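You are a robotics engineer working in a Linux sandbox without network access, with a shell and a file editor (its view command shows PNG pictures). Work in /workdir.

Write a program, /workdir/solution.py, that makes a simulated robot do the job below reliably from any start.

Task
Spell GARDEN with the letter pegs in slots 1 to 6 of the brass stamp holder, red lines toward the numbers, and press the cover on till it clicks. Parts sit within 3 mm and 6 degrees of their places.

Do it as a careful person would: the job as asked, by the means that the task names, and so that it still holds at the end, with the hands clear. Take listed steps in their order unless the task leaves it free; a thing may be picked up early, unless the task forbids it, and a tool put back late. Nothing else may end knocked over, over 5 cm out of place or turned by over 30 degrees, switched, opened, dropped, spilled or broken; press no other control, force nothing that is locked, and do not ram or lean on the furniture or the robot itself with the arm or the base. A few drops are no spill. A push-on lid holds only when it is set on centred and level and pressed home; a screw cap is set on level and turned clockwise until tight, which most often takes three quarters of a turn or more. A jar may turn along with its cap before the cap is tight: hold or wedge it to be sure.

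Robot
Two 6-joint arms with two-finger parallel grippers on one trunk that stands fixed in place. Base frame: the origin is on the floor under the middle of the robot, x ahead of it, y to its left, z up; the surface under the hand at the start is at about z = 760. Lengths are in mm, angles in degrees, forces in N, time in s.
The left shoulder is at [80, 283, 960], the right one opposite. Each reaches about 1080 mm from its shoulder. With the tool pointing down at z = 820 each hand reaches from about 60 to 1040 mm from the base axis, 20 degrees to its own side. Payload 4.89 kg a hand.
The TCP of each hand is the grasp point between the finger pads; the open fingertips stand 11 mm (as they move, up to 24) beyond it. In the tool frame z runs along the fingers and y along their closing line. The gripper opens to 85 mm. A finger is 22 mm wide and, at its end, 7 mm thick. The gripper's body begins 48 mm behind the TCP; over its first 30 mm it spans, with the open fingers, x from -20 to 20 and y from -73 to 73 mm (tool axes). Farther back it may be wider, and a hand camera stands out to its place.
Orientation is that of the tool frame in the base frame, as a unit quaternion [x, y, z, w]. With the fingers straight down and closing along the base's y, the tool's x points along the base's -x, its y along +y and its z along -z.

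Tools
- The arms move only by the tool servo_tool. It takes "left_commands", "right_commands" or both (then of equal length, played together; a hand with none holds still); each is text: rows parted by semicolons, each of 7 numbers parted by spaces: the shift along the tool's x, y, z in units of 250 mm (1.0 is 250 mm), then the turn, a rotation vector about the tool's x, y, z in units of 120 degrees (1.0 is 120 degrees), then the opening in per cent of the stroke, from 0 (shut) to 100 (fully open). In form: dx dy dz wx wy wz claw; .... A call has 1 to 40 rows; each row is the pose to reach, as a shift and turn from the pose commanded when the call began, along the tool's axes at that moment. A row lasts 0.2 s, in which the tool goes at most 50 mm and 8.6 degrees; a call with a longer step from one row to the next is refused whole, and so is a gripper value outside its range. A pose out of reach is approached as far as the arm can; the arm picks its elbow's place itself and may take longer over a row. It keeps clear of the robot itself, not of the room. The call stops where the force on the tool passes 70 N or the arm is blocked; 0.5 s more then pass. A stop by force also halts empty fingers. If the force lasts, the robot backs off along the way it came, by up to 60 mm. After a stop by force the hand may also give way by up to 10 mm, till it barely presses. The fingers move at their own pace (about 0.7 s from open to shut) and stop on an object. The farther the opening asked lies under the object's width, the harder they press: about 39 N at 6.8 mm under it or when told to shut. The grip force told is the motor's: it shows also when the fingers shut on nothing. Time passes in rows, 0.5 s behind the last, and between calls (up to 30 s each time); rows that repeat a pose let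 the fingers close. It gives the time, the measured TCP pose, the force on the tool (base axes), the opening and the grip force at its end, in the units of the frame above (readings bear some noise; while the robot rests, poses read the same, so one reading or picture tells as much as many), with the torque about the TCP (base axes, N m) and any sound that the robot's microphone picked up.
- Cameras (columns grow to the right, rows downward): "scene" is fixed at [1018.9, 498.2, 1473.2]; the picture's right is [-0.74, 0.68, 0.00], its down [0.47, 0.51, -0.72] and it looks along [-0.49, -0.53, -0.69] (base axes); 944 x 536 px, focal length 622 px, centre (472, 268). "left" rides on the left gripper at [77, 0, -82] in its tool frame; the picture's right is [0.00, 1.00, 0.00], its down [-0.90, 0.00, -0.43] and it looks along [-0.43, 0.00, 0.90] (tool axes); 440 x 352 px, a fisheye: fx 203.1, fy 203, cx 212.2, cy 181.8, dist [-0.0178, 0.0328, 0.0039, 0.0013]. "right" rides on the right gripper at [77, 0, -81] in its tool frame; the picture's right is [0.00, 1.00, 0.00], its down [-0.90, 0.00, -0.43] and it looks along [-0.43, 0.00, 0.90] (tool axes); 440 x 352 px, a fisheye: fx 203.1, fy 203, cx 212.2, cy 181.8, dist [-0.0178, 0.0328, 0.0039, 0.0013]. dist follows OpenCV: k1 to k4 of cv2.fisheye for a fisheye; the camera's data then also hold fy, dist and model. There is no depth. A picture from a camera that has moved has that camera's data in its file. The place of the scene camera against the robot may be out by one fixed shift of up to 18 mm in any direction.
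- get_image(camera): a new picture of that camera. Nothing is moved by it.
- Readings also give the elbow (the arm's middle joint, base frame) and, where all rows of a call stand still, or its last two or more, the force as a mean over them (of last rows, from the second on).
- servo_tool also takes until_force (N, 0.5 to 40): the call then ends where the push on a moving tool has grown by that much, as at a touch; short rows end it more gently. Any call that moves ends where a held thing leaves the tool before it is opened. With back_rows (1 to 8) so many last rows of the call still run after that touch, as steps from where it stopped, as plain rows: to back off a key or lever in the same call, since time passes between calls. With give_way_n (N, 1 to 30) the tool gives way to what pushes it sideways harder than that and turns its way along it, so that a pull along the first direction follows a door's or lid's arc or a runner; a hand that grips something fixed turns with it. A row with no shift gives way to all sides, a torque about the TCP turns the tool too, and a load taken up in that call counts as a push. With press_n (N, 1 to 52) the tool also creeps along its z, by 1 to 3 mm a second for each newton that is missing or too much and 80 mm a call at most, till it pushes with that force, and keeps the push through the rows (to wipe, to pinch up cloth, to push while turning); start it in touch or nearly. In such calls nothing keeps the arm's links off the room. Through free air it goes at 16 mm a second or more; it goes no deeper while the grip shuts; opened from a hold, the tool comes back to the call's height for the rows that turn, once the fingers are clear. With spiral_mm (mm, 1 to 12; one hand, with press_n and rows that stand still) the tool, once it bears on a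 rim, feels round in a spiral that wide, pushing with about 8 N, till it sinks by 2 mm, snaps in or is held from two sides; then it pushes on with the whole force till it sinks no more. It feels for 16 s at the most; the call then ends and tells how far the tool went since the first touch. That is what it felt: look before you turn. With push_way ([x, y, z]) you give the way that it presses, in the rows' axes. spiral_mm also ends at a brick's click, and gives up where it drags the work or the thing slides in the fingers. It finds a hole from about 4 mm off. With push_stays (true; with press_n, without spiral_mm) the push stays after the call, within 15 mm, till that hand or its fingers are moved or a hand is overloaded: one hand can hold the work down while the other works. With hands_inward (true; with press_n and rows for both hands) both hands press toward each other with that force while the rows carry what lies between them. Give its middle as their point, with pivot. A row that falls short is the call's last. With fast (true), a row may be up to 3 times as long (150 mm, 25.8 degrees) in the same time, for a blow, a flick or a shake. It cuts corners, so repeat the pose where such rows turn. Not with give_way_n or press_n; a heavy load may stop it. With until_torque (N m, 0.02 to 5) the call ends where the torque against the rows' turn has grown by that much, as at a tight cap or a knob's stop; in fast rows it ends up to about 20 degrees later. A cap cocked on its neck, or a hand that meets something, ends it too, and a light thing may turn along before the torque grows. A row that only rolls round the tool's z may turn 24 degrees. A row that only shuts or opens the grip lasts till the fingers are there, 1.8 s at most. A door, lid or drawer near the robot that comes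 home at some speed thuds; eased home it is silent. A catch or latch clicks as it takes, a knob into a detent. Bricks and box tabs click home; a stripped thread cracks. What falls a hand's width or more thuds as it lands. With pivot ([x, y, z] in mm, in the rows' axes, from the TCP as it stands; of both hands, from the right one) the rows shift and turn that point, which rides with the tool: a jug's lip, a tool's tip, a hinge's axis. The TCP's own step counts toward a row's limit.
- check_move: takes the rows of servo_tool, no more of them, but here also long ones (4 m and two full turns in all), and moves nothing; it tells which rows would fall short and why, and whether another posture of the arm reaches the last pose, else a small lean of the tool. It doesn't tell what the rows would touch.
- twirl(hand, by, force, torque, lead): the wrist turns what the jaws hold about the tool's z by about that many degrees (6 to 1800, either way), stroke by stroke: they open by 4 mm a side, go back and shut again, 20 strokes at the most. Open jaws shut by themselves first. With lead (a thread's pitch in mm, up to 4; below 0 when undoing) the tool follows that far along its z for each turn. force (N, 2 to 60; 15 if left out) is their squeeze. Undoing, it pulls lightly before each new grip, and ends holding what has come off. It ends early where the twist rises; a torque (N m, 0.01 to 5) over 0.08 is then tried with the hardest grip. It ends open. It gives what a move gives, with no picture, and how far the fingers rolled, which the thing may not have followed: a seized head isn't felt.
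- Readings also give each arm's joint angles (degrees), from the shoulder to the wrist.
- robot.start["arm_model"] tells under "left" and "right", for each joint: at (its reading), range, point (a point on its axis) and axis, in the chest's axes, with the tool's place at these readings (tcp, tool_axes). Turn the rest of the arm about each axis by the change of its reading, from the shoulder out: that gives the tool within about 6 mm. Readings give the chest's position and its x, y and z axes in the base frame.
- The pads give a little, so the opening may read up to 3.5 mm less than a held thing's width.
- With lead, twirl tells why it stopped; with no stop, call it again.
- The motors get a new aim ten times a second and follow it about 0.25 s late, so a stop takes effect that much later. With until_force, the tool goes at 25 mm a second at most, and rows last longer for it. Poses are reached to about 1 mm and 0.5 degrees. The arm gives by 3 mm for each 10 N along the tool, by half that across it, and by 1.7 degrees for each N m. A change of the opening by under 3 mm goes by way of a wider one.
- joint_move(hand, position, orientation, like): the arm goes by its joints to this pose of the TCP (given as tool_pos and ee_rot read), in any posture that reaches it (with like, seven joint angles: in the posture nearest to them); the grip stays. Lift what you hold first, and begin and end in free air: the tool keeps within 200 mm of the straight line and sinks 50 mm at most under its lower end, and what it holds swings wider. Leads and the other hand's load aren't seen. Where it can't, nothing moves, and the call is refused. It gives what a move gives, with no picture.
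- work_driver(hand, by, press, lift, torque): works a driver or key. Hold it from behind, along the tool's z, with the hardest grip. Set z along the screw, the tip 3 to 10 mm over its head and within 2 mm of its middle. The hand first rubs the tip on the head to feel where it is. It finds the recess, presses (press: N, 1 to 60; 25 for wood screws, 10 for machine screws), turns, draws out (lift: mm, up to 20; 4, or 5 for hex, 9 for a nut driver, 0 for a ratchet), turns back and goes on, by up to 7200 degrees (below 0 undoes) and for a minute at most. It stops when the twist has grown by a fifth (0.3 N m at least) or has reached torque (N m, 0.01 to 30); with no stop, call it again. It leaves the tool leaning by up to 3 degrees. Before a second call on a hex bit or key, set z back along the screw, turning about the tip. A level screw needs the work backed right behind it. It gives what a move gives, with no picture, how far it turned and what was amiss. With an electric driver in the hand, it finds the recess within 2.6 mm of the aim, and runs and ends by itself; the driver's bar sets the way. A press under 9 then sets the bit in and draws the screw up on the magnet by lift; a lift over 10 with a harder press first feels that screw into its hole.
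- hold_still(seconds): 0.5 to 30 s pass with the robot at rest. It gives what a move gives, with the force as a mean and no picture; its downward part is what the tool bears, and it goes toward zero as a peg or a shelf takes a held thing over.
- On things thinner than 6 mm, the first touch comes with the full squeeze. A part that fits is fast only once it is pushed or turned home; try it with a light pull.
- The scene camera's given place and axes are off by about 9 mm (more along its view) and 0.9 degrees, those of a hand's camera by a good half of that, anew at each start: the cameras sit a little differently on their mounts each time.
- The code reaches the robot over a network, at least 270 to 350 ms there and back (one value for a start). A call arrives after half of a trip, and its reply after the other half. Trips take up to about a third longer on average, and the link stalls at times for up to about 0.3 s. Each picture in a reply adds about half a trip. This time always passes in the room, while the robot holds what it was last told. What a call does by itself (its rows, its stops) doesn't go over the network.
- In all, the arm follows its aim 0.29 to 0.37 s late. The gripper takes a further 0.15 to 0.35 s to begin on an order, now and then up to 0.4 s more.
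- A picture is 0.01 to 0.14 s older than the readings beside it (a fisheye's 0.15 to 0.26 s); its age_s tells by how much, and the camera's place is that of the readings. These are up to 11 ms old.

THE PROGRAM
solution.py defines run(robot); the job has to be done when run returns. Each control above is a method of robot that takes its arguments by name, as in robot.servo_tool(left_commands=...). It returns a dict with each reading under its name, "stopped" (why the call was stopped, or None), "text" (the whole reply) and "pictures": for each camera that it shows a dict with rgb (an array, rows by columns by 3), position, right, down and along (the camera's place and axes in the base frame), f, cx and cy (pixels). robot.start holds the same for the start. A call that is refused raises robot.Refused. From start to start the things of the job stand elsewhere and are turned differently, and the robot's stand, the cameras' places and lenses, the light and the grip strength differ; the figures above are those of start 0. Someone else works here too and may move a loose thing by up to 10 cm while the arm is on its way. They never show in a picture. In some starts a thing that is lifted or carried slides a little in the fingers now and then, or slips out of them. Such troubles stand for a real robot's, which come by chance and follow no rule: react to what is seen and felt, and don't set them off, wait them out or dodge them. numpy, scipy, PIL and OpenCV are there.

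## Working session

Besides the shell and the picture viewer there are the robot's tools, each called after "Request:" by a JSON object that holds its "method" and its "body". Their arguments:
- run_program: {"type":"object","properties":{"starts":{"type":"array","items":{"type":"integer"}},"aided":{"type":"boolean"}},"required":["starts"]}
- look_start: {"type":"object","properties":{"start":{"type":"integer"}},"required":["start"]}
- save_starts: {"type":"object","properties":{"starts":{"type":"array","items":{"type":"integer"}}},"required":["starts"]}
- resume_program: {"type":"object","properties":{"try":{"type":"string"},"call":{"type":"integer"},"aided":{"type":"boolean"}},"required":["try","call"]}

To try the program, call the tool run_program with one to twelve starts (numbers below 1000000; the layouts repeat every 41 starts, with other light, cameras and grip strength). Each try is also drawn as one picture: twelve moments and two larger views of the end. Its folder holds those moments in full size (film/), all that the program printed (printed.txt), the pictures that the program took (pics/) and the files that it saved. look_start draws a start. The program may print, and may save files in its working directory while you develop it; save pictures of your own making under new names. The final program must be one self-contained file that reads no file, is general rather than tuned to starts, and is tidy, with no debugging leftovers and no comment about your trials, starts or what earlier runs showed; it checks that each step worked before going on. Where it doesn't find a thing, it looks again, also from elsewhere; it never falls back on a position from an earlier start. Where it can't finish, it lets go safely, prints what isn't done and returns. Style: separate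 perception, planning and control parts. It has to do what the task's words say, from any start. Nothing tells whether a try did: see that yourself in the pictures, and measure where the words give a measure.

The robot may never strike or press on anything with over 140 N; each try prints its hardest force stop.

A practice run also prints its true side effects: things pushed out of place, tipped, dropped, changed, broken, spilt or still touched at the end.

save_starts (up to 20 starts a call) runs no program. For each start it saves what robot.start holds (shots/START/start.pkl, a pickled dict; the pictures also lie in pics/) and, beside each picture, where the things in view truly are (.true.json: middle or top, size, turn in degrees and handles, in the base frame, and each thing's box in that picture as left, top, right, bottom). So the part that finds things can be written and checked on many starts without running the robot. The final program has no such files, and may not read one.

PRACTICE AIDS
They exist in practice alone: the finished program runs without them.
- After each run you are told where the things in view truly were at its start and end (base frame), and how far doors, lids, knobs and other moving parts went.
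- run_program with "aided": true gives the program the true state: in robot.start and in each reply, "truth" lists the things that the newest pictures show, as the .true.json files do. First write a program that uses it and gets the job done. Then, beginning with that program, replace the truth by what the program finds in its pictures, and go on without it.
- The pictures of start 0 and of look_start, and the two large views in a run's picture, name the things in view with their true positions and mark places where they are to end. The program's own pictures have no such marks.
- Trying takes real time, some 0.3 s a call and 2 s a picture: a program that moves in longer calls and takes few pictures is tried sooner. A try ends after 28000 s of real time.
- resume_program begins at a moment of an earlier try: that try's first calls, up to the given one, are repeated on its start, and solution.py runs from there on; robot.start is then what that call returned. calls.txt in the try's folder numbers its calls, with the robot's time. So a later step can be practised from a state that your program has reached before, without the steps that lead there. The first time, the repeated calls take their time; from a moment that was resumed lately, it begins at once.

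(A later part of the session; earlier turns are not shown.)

```bash
cd /workdir && cat parts/a_geometry.py parts/b_shapes.py
```

```text
"""Spell GARDEN with letter pegs in the brass stamp holder and press the cover on.

Lengths are in mm, angles in degrees, forces in N. The parts of this file: geometry, shapes
of the things, perception, planning, control, and the job that ties them together.
"""
import itertools
from dataclasses import dataclass
from functools import cached_property, lru_cache

import cv2
import numpy as np
from scipy.spatial.transform import Rotation

WORD = "GARDEN"


# ======================================================================================
# Geometry
# ======================================================================================

UP = np.array([0.0, 0.0, 1.0])
DOWN = np.diag([-1.0, 1.0, -1.0])


def rot(vector):
    """The rotation matrix of a rotation vector."""
    return cv2.Rodrigues(np.radians(np.asarray(vector, float)))[0]


def rot_z(angle):
    return rot([0, 0, angle])


def turn_of(R):
    """The rotation vector of a rotation matrix."""
    return Rotation.from_matrix(R).as_rotvec(degrees=True)


def norm(v):
    return np.linalg.norm(v, axis=-1)


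def unit(v):
    return v / (norm(v)[..., None] + 1e-9)


def wrap(angle):
    return (angle + 180.0) % 360.0 - 180.0


def heading(v):
    return np.degrees(np.arctan2(v[1], v[0]))


def grid(*axes):
    """All combinations of the given coordinates, one point a row."""
    return np.stack(np.meshgrid(*axes, indexing="ij"), -1).reshape(-1, len(axes)).astype(float)


class Pose:
    """A rigid placement; calling it maps points from its own frame to the outer one."""

    def __init__(self, p=(0, 0, 0), R=None):
        self.p = np.array(p, float)
        self.R = np.eye(3) if R is None else np.array(R, float)

    def __matmul__(self, other):
        return Pose(self(other.p), self.R @ other.R)

    def __call__(self, points):
        return np.asarray(points, float) @ self.R.T + self.p

    def inv(self):
        return Pose(-self.p @ self.R, self.R.T)

    def shifted(self, shift):
        return Pose(self.p + shift, self.R)

    def at_height(self, z):
        return Pose([self.p[0], self.p[1], z], self.R)

    def nudged(self, step):
        """Shifted by step[:3] and turned about its own origin by step[3:], in outer axes."""
        return Pose(self.p + step[:3], rot(step[3:]) @ self.R)

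    def apart(self, other):
        """Distance and angle to another pose."""
        return norm(self.p - other.p), norm(turn_of(self.R @ other.R.T))

    @property
    def yaw(self):
        return heading(self.R[:, 0])


class Boxes:
    """A solid made of oriented boxes."""

    def __init__(self, centres, axes, halves):
        self.centres, self.axes, self.halves = centres, axes, halves

    @staticmethod
    def spanning(*spans):
        """Boxes along the axes, each given as (x0, x1, y0, y1, z0, z1)."""
        spans = np.array(spans, float).reshape(-1, 3, 2)
        return Boxes(spans.mean(2), np.tile(np.eye(3), (len(spans), 1, 1)), np.ptp(spans, axis=2) / 2)

    def __add__(self, other):
        return Boxes(np.r_[self.centres, other.centres], np.r_[self.axes, other.axes],
                     np.r_[self.halves, other.halves])

    def __getitem__(self, which):
        return Boxes(self.centres[which], self.axes[which], self.halves[which])

    def at(self, pose):
        return Boxes(pose(self.centres), self.axes @ pose.R.T, self.halves)

    def grown(self, margin):
        return Boxes(self.centres, self.axes, self.halves + margin)

    @property
    def corners(self):
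        return self.centres[:, None] + (grid(*[(-1, 1)] * 3) * self.halves[:, None]) @ self.axes

    def gap(self, other, enough=30.0):
        """The least separation from another solid, capped; below zero where they overlap."""
        offsets = other.centres - self.centres[:, None]
        i, j = np.nonzero(norm(offsets) < norm(self.halves)[:, None] + norm(other.halves) + enough)
        a, b = self.axes[i], other.axes[j]
        ways = np.concatenate([a, b, unit(np.cross(a[:, :, None], b[:, None]).reshape(-1, 9, 3))], 1)
        extents = np.concatenate([a * self.halves[i, :, None], b * other.halves[j, :, None]], 1)
        gaps = np.abs(ways @ offsets[i, j, :, None])[..., 0] - np.abs(ways @ extents.transpose(0, 2, 1)).sum(2)
        return np.where(norm(ways) > 0.9, gaps, -np.inf).max(1).min(initial=enough)

    def hide(self, eye, points):
        """For each point: does the solid lie between it and the eye?"""
        ways = points - eye
        hidden = np.zeros(ways.shape[:-1], bool)
        for centre, axes, half in zip(self.centres, self.axes, self.halves):
            enter, leave = 0.0, 1.0
            for axis, extent in zip(axes, half):
                speed = 1 / (ways @ axis + 1e-9)
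                middle, span = (centre - eye) @ axis * speed, extent * np.abs(speed)
                enter, leave = np.maximum(enter, middle - span), np.minimum(leave, middle + span)
            hidden |= enter < leave
        return hidden


NOTHING = Boxes.spanning()


# ======================================================================================
# Shapes of the things and of the hand
# ======================================================================================

NOMINAL_TABLE = 760.0
BOARD_HEIGHT = 8.0

# Peg: origin in the middle of the letter face, x the way of reading, z out of the face.
PEG_LENGTH, HEAD_LENGTH = 37.0, 18.0
HEAD_SIZE = (21.0, 26.0)
PEG = Boxes.spanning((-10.5, 10.5, -13, 13, -HEAD_LENGTH, 0), (-9, 9, -11, 11, -PEG_LENGTH, -HEAD_LENGTH))
PEG_MIDDLE = np.array([0.0, 0.0, -PEG_LENGTH / 2])
RED_LINE = np.array([0.0, -9.5, 0.0])
RED_FOOT = np.array([0.0, 0.0, -PEG_LENGTH])
GLYPH_MIDDLE, GLYPH_HEIGHT, GLYPH_STROKE = 1.95, 15.9, 2.6
GLYPHS = {
    "G": [[(2.4, 3.9), (2.2, 5.6), (1.2, 6.7), (-1.3, 6.7), (-2.4, 5.2), (-2.4, -5.2), (-1.5, -6.8), (1.2, -6.8),
           (2.3, -5.3)], [(2.3, -8), (2.3, -0.2), (1.4, -0.2)]],
    "A": [[(-2.8, -8), (-1.1, 8)], [(2.8, -8), (1.1, 8)], [(-2, -4.2), (2, -4.2)]],
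    "R": [[(-2.4, -8), (-2.4, 8)], [(-2.4, 6.8), (1.4, 6.8), (2.3, 5.7), (2.3, 2.5), (1.1, 0.8), (-2.4, 0.8)],
          [(1.1, 0.8), (2.2, -1.4), (2.3, -8)]],
    "D": [[(-2.4, -8), (-2.4, 8)], [(-2.4, 6.9), (0.8, 6.9), (2.4, 5.2), (2.4, -5), (0.8, -6.9), (-2.4, -6.9)]],
    "E": [[(-1.8, -8), (-1.8, 8)], [(-1.8, 6.8), (1.8, 6.8)], [(-1.8, 0.3), (1.3, 0.3)], [(-1.8, -6.8), (1.8, -6.8)]],
    "N": [[(-2.6, -8), (-2.6, 8)], [(-2.3, 8), (2.3, -8)], [(2.6, -8), (2.6, 8)]],
    "S": [[(2.3, 4.6), (2, 5.9), (0.8, 6.8), (-0.9, 6.8), (-2.1, 5.6), (-2.2, 3), (2.2, -2), (2.3, -5.3), (1.2, -6.8),
           (-1, -6.8), (-2.3, -5.5), (-2.3, -3.4)]],
    "T": [[(-2.3, 6.7), (2.3, 6.7)], [(0, 6.7), (0, -8)]],
    "B": [[(-2.5, -8), (-2.5, 8)], [(-2.5, 6.9), (1, 6.9), (2.2, 5.8), (2.1, 2.7), (1.1, 0.9), (-2.5, 0.9)],
          [(1.1, 0.9), (2.5, -1.5), (2.5, -5.3), (0.9, -6.9), (-2.5, -6.9)]],
}

# Holder: origin on the top face in the middle of the slots, x from slot 1 to 6, numbers at -y.
HOLDER_HEIGHT, SLOT_PITCH, SEATED_HEIGHT = 20.0, 22.0, 18.0
HOLDER = Boxes.spanning((-88, 88, -28, 22, -HOLDER_HEIGHT, 0), (-81, -74, -3.5, 3.5, 0, 15), (74, 81, -3.5, 3.5, 0, 15))

# Cover: origin on the top of the plate under the knob, x along the plate.
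PLATE_HEIGHT, KNOB_RADIUS = 24.0, 12.0
KNOB = np.array([0.0, 0.0, 16.5])
COVER = Boxes.spanning((-87, 87, -17, 17, -4, 0), (-12, 12, -12, 12, 0, 26),
                       (-84, -71, -6.5, 6.5, -PLATE_HEIGHT, -4), (71, 84, -6.5, 6.5, -PLATE_HEIGHT, -4))


def seat(slot):
    """The pose of a seated peg in the holder's frame; slots count from 0."""
    return Pose([(slot - 2.5) * SLOT_PITCH, 0, SEATED_HEIGHT])


def fingertip(opening):
    """How far the fingertips stand beyond the TCP: the fingers swing on links."""
    return np.sqrt(57.5 ** 2 - (opening / 2 - 5.5) ** 2) - 33.0


@lru_cache(maxsize=None)
def hand(opening):
    """The gripper with its camera in the tool frame; the first four boxes are the fingers."""
    tip, pad = fingertip(opening), opening / 2
    fingers = [(-11, 11, pad, pad + 7.5, tip - 40, tip), (-8, 8, pad + 7, pad + 14, tip - 40, tip - 6)]
    links = [(-20, 20, pad, pad + 33, tip - 62, tip - 38)]
    mirrored = [(x0, x1, s * y0, s * y1, z0, z1) for x0, x1, y0, y1, z0, z1 in fingers + links for s in (-1, 1)]
    return Boxes.spanning(*mirrored, (-20, 20, -73, 73, -90, -48), (-38, 38, -45, 45, -230, -78),
                          (-56, -28, -20, 20, -112, -72), (30, 95, -16, 16, -112, -66))
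```

```bash
cd /workdir && cat parts/c_views.py parts/d_holder.py
```

```text
# ======================================================================================
# Perception: pictures and the fitting of shapes to them
# ======================================================================================

class Camera:
    """A hand's fisheye camera; mount is its pose in the tool frame."""

    FIELD = 60.0

    def __init__(self, picture, tool):
        axes = np.array([picture["right"], picture["down"], picture["along"]]).T
        self.given_mount = tool.inv() @ Pose(picture["position"], Rotation.from_matrix(axes).as_matrix())
        self.mount = self.given_mount
        self.focal = np.array([picture["f"], picture["fy"]], np.float32)
        self.centre = np.array([picture["cx"], picture["cy"]], np.float32)
        self.dist = np.array(picture["dist"], np.float32)
        rows, columns = picture["rgb"].shape[:2]
        self.rays = self.directions(grid(range(rows), range(columns))[:, ::-1]).reshape(rows, columns, 3)
        self.field = np.pad(np.float32(self.rays[3:-3, 3:-3, 2] > np.cos(np.radians(self.FIELD))), 3)

    def spread(self, angle):
        k, square = self.dist, angle * angle
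        return angle * (1 + square * (k[0] + square * (k[1] + square * (k[2] + square * k[3]))))

    def pixels(self, points):
        radius = np.sqrt(points[..., 0] ** 2 + points[..., 1] ** 2) + 1e-6
        scale = self.spread(np.arctan2(radius, points[..., 2])) / radius
        return points[..., :2] * scale[..., None] * self.focal + self.centre

    def directions(self, pixels):
        flat = (pixels - self.centre) / self.focal
        angles = np.linspace(0, np.pi / 2, 400)
        angle = np.interp(norm(flat), self.spread(angles), angles)[..., None]
        return np.concatenate([unit(flat) * np.sin(angle), np.cos(angle)], -1)


def sample(image, pixels):
    """The image's values at these (column, row) places; zero outside it."""
    places = pixels.reshape(-1, 2).astype(np.float32)
    padded = np.resize(places, (len(places) // 512 + 1, 512, 2))
    values = cv2.remap(image, padded, None, cv2.INTER_LINEAR).reshape((-1,) + image.shape[2:])
    return values[:len(places)].reshape(pixels.shape[:-1] + image.shape[2:])


def blurred(image, sigma):
    return cv2.GaussianBlur(image, (0, 0), sigma)


def ramp(value, low, high):
    """0 at low, 1 at high, level beyond them."""
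    return np.clip((value - low) / (high - low), 0, 1)


def tint(rgb, weights):
    """A mix of the colour channels, as a share of the brightness."""
    return rgb @ np.float32(weights) / (rgb.max(-1) + 30)


REDNESS, WARMTH, YELLOWNESS, BLUENESS = (1, -2, 1), (1, 0, -1), (0, 1, -1), (-1, 0.6, 0.4)


class View:
    """A picture from a hand, with the tool's pose and opening at that time."""

    def __init__(self, rgb, camera, tool, opening):
        self.camera, self.tool, self.gripper = camera, tool, hand(round(opening))[:7].grown(0.5)
        self.rgb = self.balanced(rgb.astype(np.float32))

    @staticmethod
    def balanced(rgb):
        """Take out the colour cast: the table and the gripper are grey."""
        greyish = (np.ptp(rgb, axis=2) < 0.25 * rgb.max(2)) & (rgb.max(2) > 30) & (rgb.max(2) < 170)
        if greyish.sum() < 500:
            return rgb
        cast = np.median(rgb[greyish] / rgb[greyish].mean(1, keepdims=True), axis=0)
        return np.minimum(rgb * (cast.max() / cast), 255)

    @property
    def eye(self):
        return self.tool @ self.camera.mount

    def project(self, points, mount=None):
        eye = self.eye if mount is None else self.tool @ mount
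        return self.camera.pixels((points - eye.p.astype(points.dtype)) @ eye.R.astype(points.dtype))

    def ray(self, pixel):
        return self.eye.R @ self.camera.directions(np.asarray(pixel, float))

    def meet(self, pixel, z):
        """Where the pixel's ray comes to this height."""
        ray = self.ray(pixel)
        return self.eye.p + ray * (z - self.eye.p[2]) / min(ray[2], -0.05)

    @cached_property
    def open_field(self):
        """1 where the picture shows the room, 0 where it shows the hand or the lens's rim."""
        mount, rays = self.camera.mount, self.camera.rays[::2, ::2]
        hidden = self.gripper.hide(mount.p, mount(300 * rays.reshape(-1, 3))).reshape(rays.shape[:2])
        return cv2.resize(np.float32(~hidden), self.rgb.shape[1::-1]) * self.camera.field

    @cached_property
    def cues(self):
        """Per pixel: how wooden, how red, how green-bright, and whether the room shows."""
        redness = tint(blurred(self.rgb, 0.7), REDNESS)
        around = (cv2.medianBlur(np.uint8(np.clip(128 + 250 * redness, 0, 255)), 15) - np.float32(128)) / 250
        red = ramp(redness - np.clip(around, -0.15, 0.1), 0.02, 0.25)
        wooden = ramp(tint(self.rgb, WARMTH), 0.04, 0.14) * ramp(redness, 0.3, 0.15)
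        wooden = np.maximum(wooden, 0.7 * ramp(self.rgb[..., 0], 240, 252))
        return np.dstack([wooden, red, blurred(self.rgb[..., 1], 0.8), self.open_field])

    @cached_property
    def slopes(self):
        """Per pixel: the gradients of brightness and of warmth, along columns and rows."""
        rgb = blurred(self.rgb, 1.0)
        layers = [np.log(rgb[..., 1] + 25), 2 * tint(rgb, WARMTH)]
        return np.dstack([slope for layer in layers for slope in np.gradient(layer)[::-1]])

    def grain(self, point):
        """The size of a pixel at this point."""
        return norm(point - self.eye.p) / self.camera.focal[0]

    def shows(self, points, screens=NOTHING):
        hidden = (self.gripper.at(self.tool) + screens).hide(self.eye.p, points)
        return (sample(self.camera.field, self.project(points)) > 0.9) & ~hidden

    def level_patch(self, z):
        """A square of points at this height over which the view looks; rows run along x."""
        ticks = np.arange(-240, 240, 2.5)
        return grid(ticks, ticks, [0]).reshape(len(ticks), -1, 3) + self.meet((self.camera.centre[0], 130), z)

    def colours_at(self, points):
        pixels = self.project(points)
        return sample(blurred(self.rgb, 0.8), pixels), sample(self.open_field, pixels) > 0.9


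def best_views(views, point, count):
    """The views that show a point closest."""
    near = point + grid((-12, 12), (-12, 12), [0])
    return sorted((view for view in views if view.shows(near).all()), key=lambda view: view.grain(point))[:count]


class Outline:
    """Points on a thing's edges, and the rule by which an edge shows in a picture.

    Each point has a tangent and the normals of the two faces that meet there. contrast
    rates the step between the colours just inside and just outside the edge.
    """

    def __init__(self, edges, spacing, contrast, rim_only=False, solid=NOTHING):
        rows = []
        for a, b, one, two in np.array(edges, float):
            count = max(1, round(norm(b - a) / spacing))
            rows += [(a + (b - a) * (i + 1) / (count + 1), unit(b - a), one, two) for i in range(count)]
        self.points, self.tangents, self.one, self.two = np.array(rows).transpose(1, 0, 2)
        self.contrast, self.rim_only, self.solid = contrast, rim_only, solid.grown(-0.3)

    def marks(self, view, pose, reach, screens=NOTHING):
        """Look across each visible edge point for the edge, up to reach pixels away."""
        eye = pose.inv()(view.eye.p)
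        one, two = (np.sum((eye - self.points) * normal, 1) > 0 for normal in (self.one, self.two))
        seen = (one ^ two if self.rim_only else one | two) & ~self.solid.hide(eye, self.points)
        seen &= view.shows(pose(self.points), screens + view.gripper.grown(2.0).at(view.tool))
        points, tangents = self.points[seen], self.tangents[seen]
        outward = np.where(one[:, None], self.two, self.one)[seen]
        pixels = view.project(pose(points))
        along = view.project(pose(points + tangents)) - pixels
        across = unit(along[:, ::-1] * [1, -1])
        across *= np.sign(np.sum(across * (view.project(pose(points + outward)) - pixels), 1))[:, None]
        steps = np.arange(-reach - 1.75, reach + 1.76, 0.25)
        places = pixels[:, None] + steps[:, None] * across[:, None]
        colours = np.mean([sample(view.rgb, places + k * along[:, None]) for k in (-1.5, 0, 1.5)], 0)
        rating, steps = self.contrast(colours[:, :-6], colours[:, 6:]), steps[3:-3]
        best = (rating * (1 - 0.5 * (steps / (reach + 1)) ** 2)).argmax(1)
        peak = rating[np.arange(len(best)), best]
        weight = np.clip(rating - 0.7 * peak[:, None], 0, None) * (np.abs(steps - steps[best, None]) < 1.3)
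        offset = weight @ steps / (weight.sum(1) + 1e-6)
        found = (peak > 4) & (np.abs(steps[best]) <= reach)
        return Marks(view, points, pixels + offset[:, None] * across, across, found * ramp(peak, 0, 20))


@dataclass
class Marks:
    """Edge points of a shape and the pixels at which a view shows them."""
    view: View
    points: np.ndarray
    pixels: np.ndarray
    across: np.ndarray
    weight: np.ndarray

    def misses(self, pose, mount=None):
        return np.sum((self.view.project(pose(self.points), mount) - self.pixels) * self.across, 1)

    def __call__(self, pose, mount=None):
        return self.misses(pose, mount) * self.weight / 0.5

    def hits(self, pose):
        return (self.weight > 0) & (np.abs(self.misses(pose)) < 1.0)


def box_edges(solid):
    """The edges of upright boxes, each as (start, end, normal, normal)."""
    edges = []
    for centre, half in zip(solid.centres, solid.halves):
        for k, (s, t) in itertools.product(range(3), grid((-1, 1), (-1, 1))):
            along, one, two = np.roll(np.eye(3), k, 0) * [[1], [s], [t]]
            middle = centre + (one + two) * half
            edges.append((middle - along * half, middle + along * half, one, two))
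    return edges


def settle(residuals, spread, step):
    """Improve a step so that it zeroes the residuals, outliers aside; spread is its likely size."""
    free = np.diag(spread)[np.flatnonzero(spread)]
    x, here = np.linalg.lstsq(free.T, step, rcond=None)[0], residuals(step)
    if not here.any():
        return step
    J = np.transpose([(residuals(step + 0.02 * way) - here) / 0.02 for way in free])
    change = np.zeros(len(free))
    for _ in range(12):
        left = here + J @ change
        weight = 1 / (1 + (left / max(1.0, 2 * np.median(np.abs(left[here != 0])))) ** 2)
        change = -np.linalg.solve(J.T * weight @ J + np.eye(len(free)), J.T * weight @ here + x)
    return step + change @ free


def fit(pose, spread, reaches, measure):
    """Move a pose to agree with the terms that measure(pose, reach) gives, in ever narrower bands.

    spread is the likely error of the pose: three shifts and three turns, in its own axes.
    """
    def moved(step):
        return pose @ Pose().nudged(step)

    step = np.zeros(6)
    for reach in reaches:
        terms = measure(moved(step), reach)
        step = settle(lambda s: np.concatenate([term(moved(s)) for term in terms]), spread, step)
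    return moved(step)


def agreement(outline, views, pose, screens=NOTHING):
    """The share of the visible edge points that lie on edges in the pictures."""
    hits = np.concatenate([outline.marks(view, pose, 2.0, screens).hits(pose) for view in views])
    return hits.sum() / max(len(hits), 20)


def best_match(points, *cues):
    """The level pose that suits all cues best, up to a half turn, and how well.

    A cue is a layer over the points and a pattern, a function of the thing's own x and y.
    """
    ticks = np.arange(-100, 100.1, points[1, 0, 0] - points[0, 0, 0])
    x, y = np.meshgrid(ticks, ticks, indexing="ij")
    scores = []
    for yaw in np.radians(np.arange(0, 180, 3)):
        u, v = x * np.cos(yaw) + y * np.sin(yaw), y * np.cos(yaw) - x * np.sin(yaw)
        scores.append(np.prod([cv2.filter2D(np.float32(layer), -1, np.float32(pattern(u, v))).clip(0)
                               for layer, pattern in cues], 0))
    turn, row, column = np.unravel_index(np.argmax(scores), np.shape(scores))
    return Pose(points[row, column], rot_z(3 * turn)), scores[turn][row, column] ** (1 / len(cues))


def patch(inside, outside):
    """A pattern that averages over one region and takes off the average over another."""
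    return inside / inside.sum() - outside / outside.sum()


def within(u, v, half_u, half_v):
    return (np.abs(u) < half_u) & (np.abs(v) < half_v)


# ======================================================================================
# Perception: the holder, the cameras' mounts, the cover, the bare table
# ======================================================================================

def top_face_edges(x0, x1, y0, y1, z, hole=False):
    """The four sides of a level rectangle, facing out of a face or into a hole."""
    corners = np.array([(x0, y0, z), (x1, y0, z), (x1, y1, z), (x0, y1, z)], float)
    outward = np.array([(0, -1, 0), (1, 0, 0), (0, 1, 0), (-1, 0, 0)]) * (-1 if hole else 1)
    return [(corners[i], corners[(i + 1) % 4], UP, outward[i]) for i in range(4)]


def brighter_inside(inner, outer):
    return (inner - outer) @ np.float32([0.5, 0.5, 0])


SLOT_HALF, SLOT_LIP = (9.5, 11.4), -1.0
SLOT_PLACES = [seat(slot).p[0] for slot in range(len(WORD))]
HOLDER_BODY = Outline(top_face_edges(-88, 88, -25, 25, 0), 4.0, brighter_inside)


@lru_cache(maxsize=None)
def holder_outline(filled):
    edges = top_face_edges(-88, 88, -28, 22, 0)
    for slot, x in enumerate(SLOT_PLACES):
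        if slot not in filled:
            edges += top_face_edges(x - SLOT_HALF[0], x + SLOT_HALF[0], -SLOT_HALF[1], SLOT_HALF[1], SLOT_LIP, True)
    return Outline(edges, 5.0, brighter_inside, solid=sum((PEG.at(seat(slot))[:1] for slot in filled), NOTHING))


def spot_holder(view, table, filled=()):
    """A rough pose of the holder's body in one view, up to a half turn, and how well it suits."""
    points = view.level_patch(table + HOLDER_HEIGHT)
    rgb, seen = view.colours_at(points)
    brass = ramp(tint(rgb, YELLOWNESS), 0.1, 0.5) * seen
    light = (ramp(rgb[..., 0] / (blurred(rgb[..., 0], 8) + 10), 0.4, 1.2) - 0.75) * seen

    def body(u, v):
        return patch(within(u, v, 88, 25), within(u, v, 98, 35) & ~within(u, v, 90, 27))

    def slots(u, v):
        return patch(within(u, v, 88, 25) & ~within(u, v, 67, 16), within(u, v, 65, 9))

    return best_match(points, (brass, body)) if filled else best_match(points, (brass, body), (light, slots))


def both_ways(body):
    """The two poses of the holder that have this body."""
    return [body @ Pose(R=rot_z(turn)) @ Pose([0, 3, 0]) for turn in (0, 180)]


def fit_outline(outline, views, pose, spread, reaches, screens=NOTHING):
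    return fit(pose, spread, reaches, lambda at, reach: [outline.marks(view, at, reach, screens) for view in views])


def calibrate(camera, views, bodies, table):
    """Set a camera's mount from its views of the empty holder and the rough body found in each.

    Gives the holder's pose and the least share of its edge points that agree in a view.
    """
    spread = np.array([5, 5, 6, 0.6, 0.6, 0.6, 20, 20, 1.5, 0, 0, 5])

    def adjust(outline, origin, starts, step):
        for reach in (3, 3, 2, 2):
            marks = [outline.marks(view, start, reach) for view, start in zip(views, starts)]
            step = settle(lambda s: np.concatenate([m(origin.nudged(s[6:]), camera.given_mount.nudged(s[:6]))
                                                    for m in marks]), spread, step)
            camera.mount, starts = camera.given_mount.nudged(step[:6]), [origin.nudged(step[6:])] * len(views)
        return min(agreement(outline, [view], starts[0]) for view in views), starts[0], step

    level = bodies[0].at_height(table + HOLDER_HEIGHT)
    bodies = [body @ Pose(R=rot_z(180 * (abs(wrap(body.yaw - level.yaw)) > 90))) for body in bodies]
    bodies = [fit_outline(HOLDER_BODY, [view], body, [6, 6, 8, 0, 0, 3], (10, 6, 3, 2))
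              for view, body in zip(views, bodies)]
    _, body, step = adjust(HOLDER_BODY, level, bodies, np.zeros(12))
    holder = max(both_ways(body), key=lambda pose: agreement(holder_outline(()), views, pose))
    step = np.r_[step[:6], 0, 0, step[8], 0, 0, 0]
    share, holder, _ = adjust(holder_outline(()), holder.at_height(level.p[2]), [holder] * len(views), step)
    return holder, share


def bluer_inside(inner, outer):
    return norm(inner - outer) * ramp(tint(inner, BLUENESS) - tint(outer, BLUENESS), -0.005, 0.03)


def browner_inside(inner, outer):
    return norm(inner - outer) * ramp(tint(inner, REDNESS) - tint(outer, REDNESS), -0.01, 0.02)


PLATE_OUTLINE = Outline(box_edges(COVER[:1]), 4.0, bluer_inside, rim_only=True, solid=COVER[1:2].grown(1.0))


def knob_outline(view, cover):
    """The two flanks of the knob as the view sees them."""
    sight = unit(cover.inv()(view.eye.p) - KNOB)
    side = unit(np.cross(sight, [1, 0.01, 0]))
    ways = [rot(sight * angle) @ side for angle in range(0, 360, 15)]
    rim = [(KNOB + KNOB_RADIUS * way, np.cross(sight, way), way) for way in ways if abs(way[2]) < 0.3]
    return Outline([(point - along, point + along, sight, way) for point, along, way in rim], 4.0, browner_inside)


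def fit_cover(views, pose, spread, reaches=(6, 4, 2, 2)):
    """The cover's pose fitted to the views, and the share of its edge points that agree."""
    def measure(at, reach):
        return [outline.marks(view, at, reach) for view in views for outline in (PLATE_OUTLINE, knob_outline(view, at))]
    pose = fit(pose, spread, reaches, measure)
    return pose, agreement(PLATE_OUTLINE, views, pose)


def spot_cover(view, table):
    """A rough pose of the cover in one view, and how well it suits."""
    points = view.level_patch(table + BOARD_HEIGHT / 2 + PLATE_HEIGHT)
    rgb, seen = view.colours_at(points)
    blue = (ramp(tint(rgb, BLUENESS), 0.0, 0.1) + ramp(tint(rgb, BLUENESS), -0.15, 0.0) - 1) * seen
    rgb, seen = view.colours_at(points + KNOB)
    brown = ramp(tint(rgb, REDNESS), 0.01, 0.07) * ramp(tint(rgb, WARMTH), 0.08, 0.2) * seen

    def plate(u, v):
        return patch(within(u, v, 85, 15) & (np.abs(u) > 18), within(u, v, 97, 27) & ~within(u, v, 90, 20))

    def knob(u, v):
        return patch(np.hypot(u, v) < 11, np.abs(np.hypot(u, v) - 21) < 4)

    return best_match(points, (blue, plate), (brown, knob))


def find_cover(views, table):
    """The cover's pose, if the views show it."""
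    best, found = 0.5, None
    for view in views:
        pose, score = spot_cover(view, table)
        if score > 0.25:
            pose = fit_cover([view], pose, [8, 8, 3, 0, 0, 3])[0]
            pose, share = fit_cover(best_views(views, pose.p, 3) or [view], pose, [4, 4, 4, 0, 2, 2])
            if share * min(1.0, 0.5 + score) > best:
                best, found = share * min(1.0, 0.5 + score), pose
    return found


def even_spots(views, table):
    """Places where the table or a board is flat and plain for some way around."""
    disc = np.array([point for point in grid(*[range(-27, 28, 3)] * 2, [0]) if norm(point) < 28])
    spots = []
    for spot in grid(range(540, 741, 20), range(-540, 601, 20), [table]):
        steepness = [np.percentile(norm(sample(view.slopes, view.project(spot + disc))), 98)
                     for view in best_views(views, spot, 2) if view.shows(spot + disc).all()]
        if min(steepness, default=1.0) < 0.045:
            spots.append(spot)
    return spots
```

```bash
cd /workdir && cat parts/e_pegs.py
```

```text
# ======================================================================================
# Perception: the pegs
# ======================================================================================

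@dataclass(eq=False)
class Peg:
    """A peg as last seen; letter is None while its face is unread."""
    pose: Pose
    letter: str | None
    likeness: float = 0.0
    evidence: float = 0.0
    examined: bool = False

    @property
    def middle(self):
        return self.pose(PEG_MIDDLE)

    @property
    def solid(self):
        return PEG.at(self.pose)

    @property
    def upright(self):
        return self.pose.R[2, 2] > 0.985


FACE_STEP = 0.75
FACE_X, FACE_Y = FACE_STEP * np.arange(-11, 12), FACE_STEP * np.arange(-15, 16)
FACE_POINTS = grid(FACE_X, FACE_Y, [0])


@lru_cache(maxsize=None)
def print_on(letter):
    """How much the print darkens a peg's face, on a grid four times as fine as FACE_POINTS."""
    if letter is None:
        return np.mean([print_on(each) for each in GLYPHS], 0)
    x, y = np.meshgrid(np.linspace(FACE_X[0], FACE_X[-1], 4 * len(FACE_X) - 3),
                       np.linspace(FACE_Y[0], FACE_Y[-1], 4 * len(FACE_Y) - 3), indexing="ij")
    points, away = np.dstack([x, y - GLYPH_MIDDLE]), np.inf
    for stroke in GLYPHS[letter]:
        for a, b in itertools.pairwise(np.array(stroke, float)):
            share = np.clip((points - a) @ (b - a) / norm(b - a) ** 2, 0, 1)
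            away = np.minimum(away, norm(points - a - share[..., None] * (b - a)))
    ink = ramp(np.maximum(away - GLYPH_STROKE / 2, np.abs(points[..., 1]) - GLYPH_HEIGHT / 2), 0.1, -0.1)
    line = ramp(np.maximum(np.abs(x) - 7.1, np.abs(y - RED_LINE[1]) - 0.8), 0.1, -0.1)
    return np.float32(ink + 0.75 * line)


def expected_face(letter, blur_x, blur_y):
    fine = cv2.GaussianBlur(print_on(letter), (0, 0), sigmaX=4 * blur_y / FACE_STEP, sigmaY=4 * blur_x / FACE_STEP)
    return -fine[::4, ::4].ravel()


def standard(values):
    return unit(values - values.mean(-1, keepdims=True))


class FaceMatch:
    """Compares the face of a peg in one view with the print of a letter, shading aside."""

    def __init__(self, view, pose, screens=NOTHING):
        self.view = view
        seen = view.shows(pose(FACE_POINTS), screens)
        facing = unit(view.eye.p - pose.p) @ pose.R[:, 2]
        self.usable = facing > 0.3 and seen.mean() > 0.8
        if self.usable:
            self.seen = seen
            pixels_per_mm = norm(view.project(pose(np.eye(3)[:2])) - view.project(pose.p))
            self.blur, self.sharpness = 0.9 / pixels_per_mm, np.sqrt(pixels_per_mm.prod())
            x, y, _ = FACE_POINTS[seen].T
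            self.shading = np.linalg.qr(np.c_[np.ones(len(x)), x, y, x * y])[0]

    def detail(self, values):
        return unit(values - self.shading @ (values @ self.shading))

    def observed(self, pose):
        """The print on the face: its brightness as a share of what it would be without the strokes."""
        face = sample(self.view.rgb, self.view.project(pose(FACE_POINTS)))[:, 1].reshape(len(FACE_X), -1) + 5
        blank = cv2.morphologyEx(face, cv2.MORPH_CLOSE, cv2.getStructuringElement(cv2.MORPH_ELLIPSE, (9, 15)))
        return self.detail((face / blank).ravel()[self.seen])

    def likeness(self, pose):
        """The best correlation with each letter, within a small shift."""
        seen = np.array([self.observed(pose @ Pose(shift)) for shift in 0.3 * grid(range(-3, 4), range(-3, 4), [0])])
        return np.array([(seen @ self.expected(letter)).max() for letter in GLYPHS])

    def expected(self, letter):
        return self.detail(expected_face(letter, *self.blur)[self.seen])

    def term(self, letter):
        expected = self.expected(letter)
        return lambda pose: 25 * self.sharpness * (self.observed(pose) - expected)


def face_matches(views, pose, screens=NOTHING):
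    return [match for match in (FaceMatch(view, pose, screens) for view in views) if match.usable]


def read_letter(views, pose, screens=NOTHING):
    """The letter on a peg's face and its likeness, or None where the views leave it in doubt."""
    matches = face_matches(views, pose, screens)
    if not matches:
        return None, 0.0
    likeness = np.average([match.likeness(pose) for match in matches], 0, [match.sharpness ** 4 for match in matches])
    second, best = np.sort(likeness)[-2:]
    sure = best > 0.85 and 1 - second > 1.25 * (1 - best) and max(match.sharpness for match in matches) > 0.55
    return list(GLYPHS)[likeness.argmax()] if sure else None, best


PEG_EDGES = [edge for edge in box_edges(PEG[:1]) + box_edges(PEG[1:]) if np.abs(edge[0][:2]).max() > 12
             or min(edge[0][2], edge[1][2]) < -HEAD_LENGTH]
PEG_OUTLINE = Outline(PEG_EDGES, 4.0, lambda inner, outer: norm(inner - outer) / 1.5, solid=PEG)


def fit_peg(views, pose, letter, spread, reaches=(3, 2, 2), screens=NOTHING):
    def measure(at, reach):
        faces = [match.term(letter) for match in face_matches(views, at, screens)]
        return faces + [PEG_OUTLINE.marks(view, at, reach, screens) for view in views]
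    return fit(pose, spread, reaches, measure)


EDGE_PROBES = np.array([[a + share * (b - a) for share in (0.2, 0.5, 0.8)] for a, b, _, _ in PEG_EDGES])
WOOD_PROBES = np.vstack([grid((-w, w), (-7, 7), z) for w, z in ((10.5, (-4, -14)), (9, (-23, -31)))]
                        + [grid((-5.5, 5.5), (-w, w), z) for w, z in ((13, (-4, -14)), (11, (-23, -31)))])
FOOT_PROBES = grid((-6, 0, 6), (-8, 0, 8), [-PEG_LENGTH])
RIM_PROBES = np.vstack([grid((-9, 9), (-7, 0, 7), [1 - PEG_LENGTH]), grid((-5, 0, 5), (-11, 11), [1 - PEG_LENGTH])])
LINE_PROBES = RED_LINE + grid((-4, 0, 4), [0], [0])
PRINT_CHOICE = np.flatnonzero((np.abs(FACE_POINTS[:, :2] / FACE_STEP % 3) < 0.5).all(1))
PRINT_LOOK = standard(expected_face(None, 1.3, 1.3)[PRINT_CHOICE])


def peg_evidence(view, R, p):
    """How well a view bears out each of many peg poses: above zero for, below zero against."""
    R, p = np.float32(R), np.float32(p)
    eye = np.einsum("ni,nij->nj", np.float32(view.eye.p) - p, R)
    solid = PEG.grown(-0.4)

    def probe(points):
        pixels = view.project(np.float32(points) @ R.transpose(0, 2, 1) + p[:, None])
        cues = sample(view.cues, pixels)
        return pixels, cues, (cues[..., 3] > 0.9) & ~solid.hide(eye[:, None], points)

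    def mean(values, seen):
        return (values * seen).sum(1) / (seen.sum(1) + 1e-3)

    pixels, _, seen = probe(EDGE_PROBES.reshape(-1, 3))
    pixels, seen = pixels.reshape(len(p), -1, 3, 2), seen.reshape(len(p), -1, 3)
    along = pixels[:, :, 2] - pixels[:, :, 0]
    slopes = (sample(view.slopes, pixels) * seen[..., None]).sum(2) / (seen.sum(2)[..., None] + 1e-3)
    steep = norm(slopes[..., 0::2] * unit(along)[..., 1:] - slopes[..., 1::2] * unit(along)[..., :1])
    edges = mean(steep / (steep + 0.05) - 0.4, seen.sum(2) * norm(along))
    _, cues, seen = probe(WOOD_PROBES)
    wood = mean(cues[..., 0] - 1, seen)
    _, cues, seen = probe(RIM_PROBES)
    rim = mean(cues[..., 1] - 0.1, seen) * (R[:, 2, 2] < 0.9)
    facing = unit(eye - PEG_MIDDLE)[:, 2]
    _, cues, seen = probe(FOOT_PROBES)
    foot = mean(cues[..., 1] - 0.6, seen) * ramp(-facing, 0.1, 0.45)
    _, cues, seen = probe(FACE_POINTS[PRINT_CHOICE])
    face = (standard(cues[..., 2]) @ PRINT_LOOK - 0.5) * ramp(seen.mean(1), 0.7, 0.9)
    _, cues, seen = probe(LINE_PROBES)
    face = (face + 0.3 * mean(cues[..., 1] - 0.2, seen)) * ramp(facing, 0.15, 0.5)
    return 3 * edges + 2 * wood + 0.5 * rim + 1.5 * foot + 2 * face


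def evidence_for(views, pose):
    return np.mean([max(peg_evidence(view, pose.R[None], pose.p[None])[0], -0.5) for view in views])


def red_spots(view, table):
    """The middles of the small red patches in a view, as pixels, the reddest first."""
    red = (view.cues[..., 1] > 0.35) & (view.rgb[..., 0] - view.rgb[..., 2] > 20) & (view.open_field > 0.9)
    _, _, stats, middles = cv2.connectedComponentsWithStats(np.uint8(red))
    spots = []
    for area, pixel in zip(stats[1:, cv2.CC_STAT_AREA], middles[1:]):
        grain = view.grain(view.meet(pixel, table + 25))
        if area >= 4 and 6 < area * grain ** 2 < 700 and grain < 1.8:
            spots.append((grain, view, pixel))
    return spots


def turns(leans, rolls, yaws):
    return Rotation.from_euler("ZYZ", grid(yaws, leans, rolls), degrees=True).as_matrix()


STANDING = turns([0], [0], range(0, 360, 12))
FALLEN = np.concatenate([turns([55, 87], range(0, 360, 90), range(0, 360, 15)), turns([180], [0], range(0, 180, 15))])


def guesses(view, pixel, table, attitudes):
    """Resting poses of a peg that put one of its red parts at this pixel."""
    eye, ray = view.eye.p, view.ray(pixel)
    lowest = (attitudes[:, 2] @ PEG.corners.reshape(-1, 3).T).min(1)
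    rim = RED_FOOT + UP + attitudes[:, 2] * [9, 11, 0]
    R, p = [], []
    for anchor, shown in ((RED_LINE, -ray @ attitudes[..., 2].T > 0.1), (RED_FOOT, ray @ attitudes[..., 2].T > 0.1),
                          (rim, (np.abs(ray @ attitudes[..., 2].T) < 0.6) & (attitudes[:, 2, 2] < 0.9))):
        arm = np.einsum("nij,nj->ni", attitudes, np.broadcast_to(anchor, rim.shape))
        for level in (table, table + BOARD_HEIGHT):
            R.append(attitudes[shown])
            p.append((eye + ray * ((level - lowest + arm[:, 2] - eye[2]) / ray[2])[:, None] - arm)[shown])
    return np.concatenate(R), np.concatenate(p)


def search_peg(views, R, p, spread):
    """The pose best borne out near the guesses, by trying ever smaller random changes."""
    random, score = np.random.default_rng(0), np.zeros(0)
    kept_R, kept_p = R[:0], p[:0]
    for keep, scale in ((12, 1.0), (8, 0.7), (4, 0.5), (2, 0.3), (1, 0.0)):
        score = np.r_[score, np.mean([np.maximum(peg_evidence(view, R, p), -0.5) for view in views], 0)]
        best = np.argsort(-score)[:keep]
        kept_R, kept_p, score = np.r_[kept_R, R][best], np.r_[kept_p, p][best], score[best]
        if score[0] < -0.25:
            break
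        parent = np.arange(200) % len(best)
        step = random.normal(size=(200, 6)) * spread * scale
        R = Rotation.from_rotvec(step[:, 3:], degrees=True).as_matrix() @ kept_R[parent]
        p = kept_p[parent] + (kept_R[parent] - R) @ PEG_MIDDLE + step[:, :3]
    return Pose(kept_p[0], kept_R[0]), score[0]


def refine_peg(views, pose, screens=NOTHING, height_doubt=2.0):
    """Fit a peg closely and read it."""
    if pose.R[2, 2] > 0.985:
        pose, spread = Pose(pose.p, rot_z(pose.yaw)), [3, 3, height_doubt, 0, 0, 6]
    else:
        spread = [3, 3, 3, 5, 5, 5]
    pose = fit_peg(views, pose, None, spread, screens=screens)
    options = [Pose(pose.p, pose.R @ rot_z(turn)) for turn in (0, 180)]
    pose = max(options, key=lambda option: read_letter(views, option, screens)[1])
    pose = fit_peg(views, pose, read_letter(views, pose, screens)[0], spread, (2, 2), screens)
    return Peg(pose, *read_letter(views, pose, screens), evidence_for(views, pose))


def find_pegs(views, table, wanted, known=NOTHING):
    """The pegs in these views, among the places that wanted(point) accepts; known things are passed over."""
    spots = sorted((spot for view in views for spot in red_spots(view, table)), key=lambda spot: spot[0])
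    pegs = []
    for attitudes, spread in ((STANDING, [1.5, 1.5, 0.7, 0, 0, 5]), (FALLEN, [2, 2, 1, 4, 4, 7])):
        for _, view, pixel in spots:
            point = view.meet(pixel, table + 25)
            explained = sum((peg.solid for peg in pegs), known).grown(3.0)
            if not wanted(point) or explained.hide(view.eye.p, view.meet(pixel, table)[None])[0]:
                continue
            chosen = best_views(views, point, 3) or [view]
            pose, score = search_peg(chosen, *guesses(view, pixel, table, attitudes), np.array(spread))
            if score > 0.3:
                peg = refine_peg(chosen, pose)
                believed = peg.likeness > 0.85 or attitudes is FALLEN and peg.evidence > 0.6
                if believed and all(norm(peg.middle - other.middle) > 18 for other in pegs):
                    pegs.append(peg)
    return pegs


def confirm_peg(view, peg, table, screens=NOTHING):
    """The peg fitted anew to one close view, or None if it is no longer there."""
    if peg.upright:
        standing = [peg.pose.at_height(level + PEG_LENGTH) for level in (table, table + BOARD_HEIGHT)]
        seen = max((refine_peg([view], pose, screens, 0.0) for pose in standing),
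                   key=lambda option: option.likeness - norm(option.middle - peg.middle) / 300)
        seen = seen if seen.letter else refine_peg([view], peg.pose, screens)
        return seen if seen.letter and norm(seen.middle - peg.middle) < 10 else None
    pose = fit_peg([view], peg.pose, peg.letter, [1, 1, 1, 2, 2, 2], screens=screens)
    evidence = evidence_for([view], pose)
    return Peg(pose, peg.letter, peg.likeness, evidence, peg.examined) if evidence > 0.4 else None


def find_held_peg(view, expected, letter):
    """The pose of a held peg, which may have slid down between the pads; None if it doesn't show its letter."""
    for match in face_matches([view], expected):
        misfit = match.term(letter)
        pose = min((expected @ Pose([0, 0, -slide]) for slide in range(-5, 11)), key=lambda at: norm(misfit(at)))
        pose = fit(pose, [0.15, 0.7, 2, 0, 0, 1], range(3), lambda *_: [misfit])
        if face_likeness([view], pose, letter) > 0.83:
            return pose
    return None


def face_likeness(views, pose, letter):
    """How like this letter the face is in the view that shows it best; zero if none shows it."""
    return max((match.likeness(pose)[list(GLYPHS).index(letter)] for match in face_matches(views, pose)), default=0.0)


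def letters_seated(views, holder, filled):
    return {slot: face_likeness(views, holder @ seat(slot), WORD[slot]) for slot in filled}


def track_holder(view, holder, filled, screens=NOTHING):
    """The holder's pose fitted anew to one view, or None if it has left its place."""
    outline = holder_outline(filled)
    pose = fit_outline(outline, [view], holder, [3, 3, 0, 0, 0, 2], (5, 3, 2, 2), screens)
    here, *others = (agreement(outline, [view], pose @ Pose([SLOT_PITCH * k, 0, 0]), screens) for k in (0, -1, 1, -2, 2))
    return pose if here > max(0.55, *others) else None


def find_holder(view, table, filled):
    """The holder's pose, if this view shows it."""
    body, score = spot_holder(view, table, filled)
    outline, rated = holder_outline(filled), []
    body = fit_outline(HOLDER_BODY, [view], body, [6, 6, 2 if filled else 8, 0, 0, 3], (10, 6, 3, 2))
    for pose in both_ways(body):
        pose = fit_outline(outline, [view], pose, [1, 1, 1, 0, 0, 1], (2, 2))
        letters = letters_seated([view], pose, filled).values()
        rated.append((agreement(outline, [view], pose) + sum(letters) / len(WORD), agreement(outline, [view], pose), pose))
    _, share, pose = max(rated, key=lambda entry: entry[0])
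    return pose.at_height(table + HOLDER_HEIGHT) if score > 0.25 and share > 0.6 else None
```

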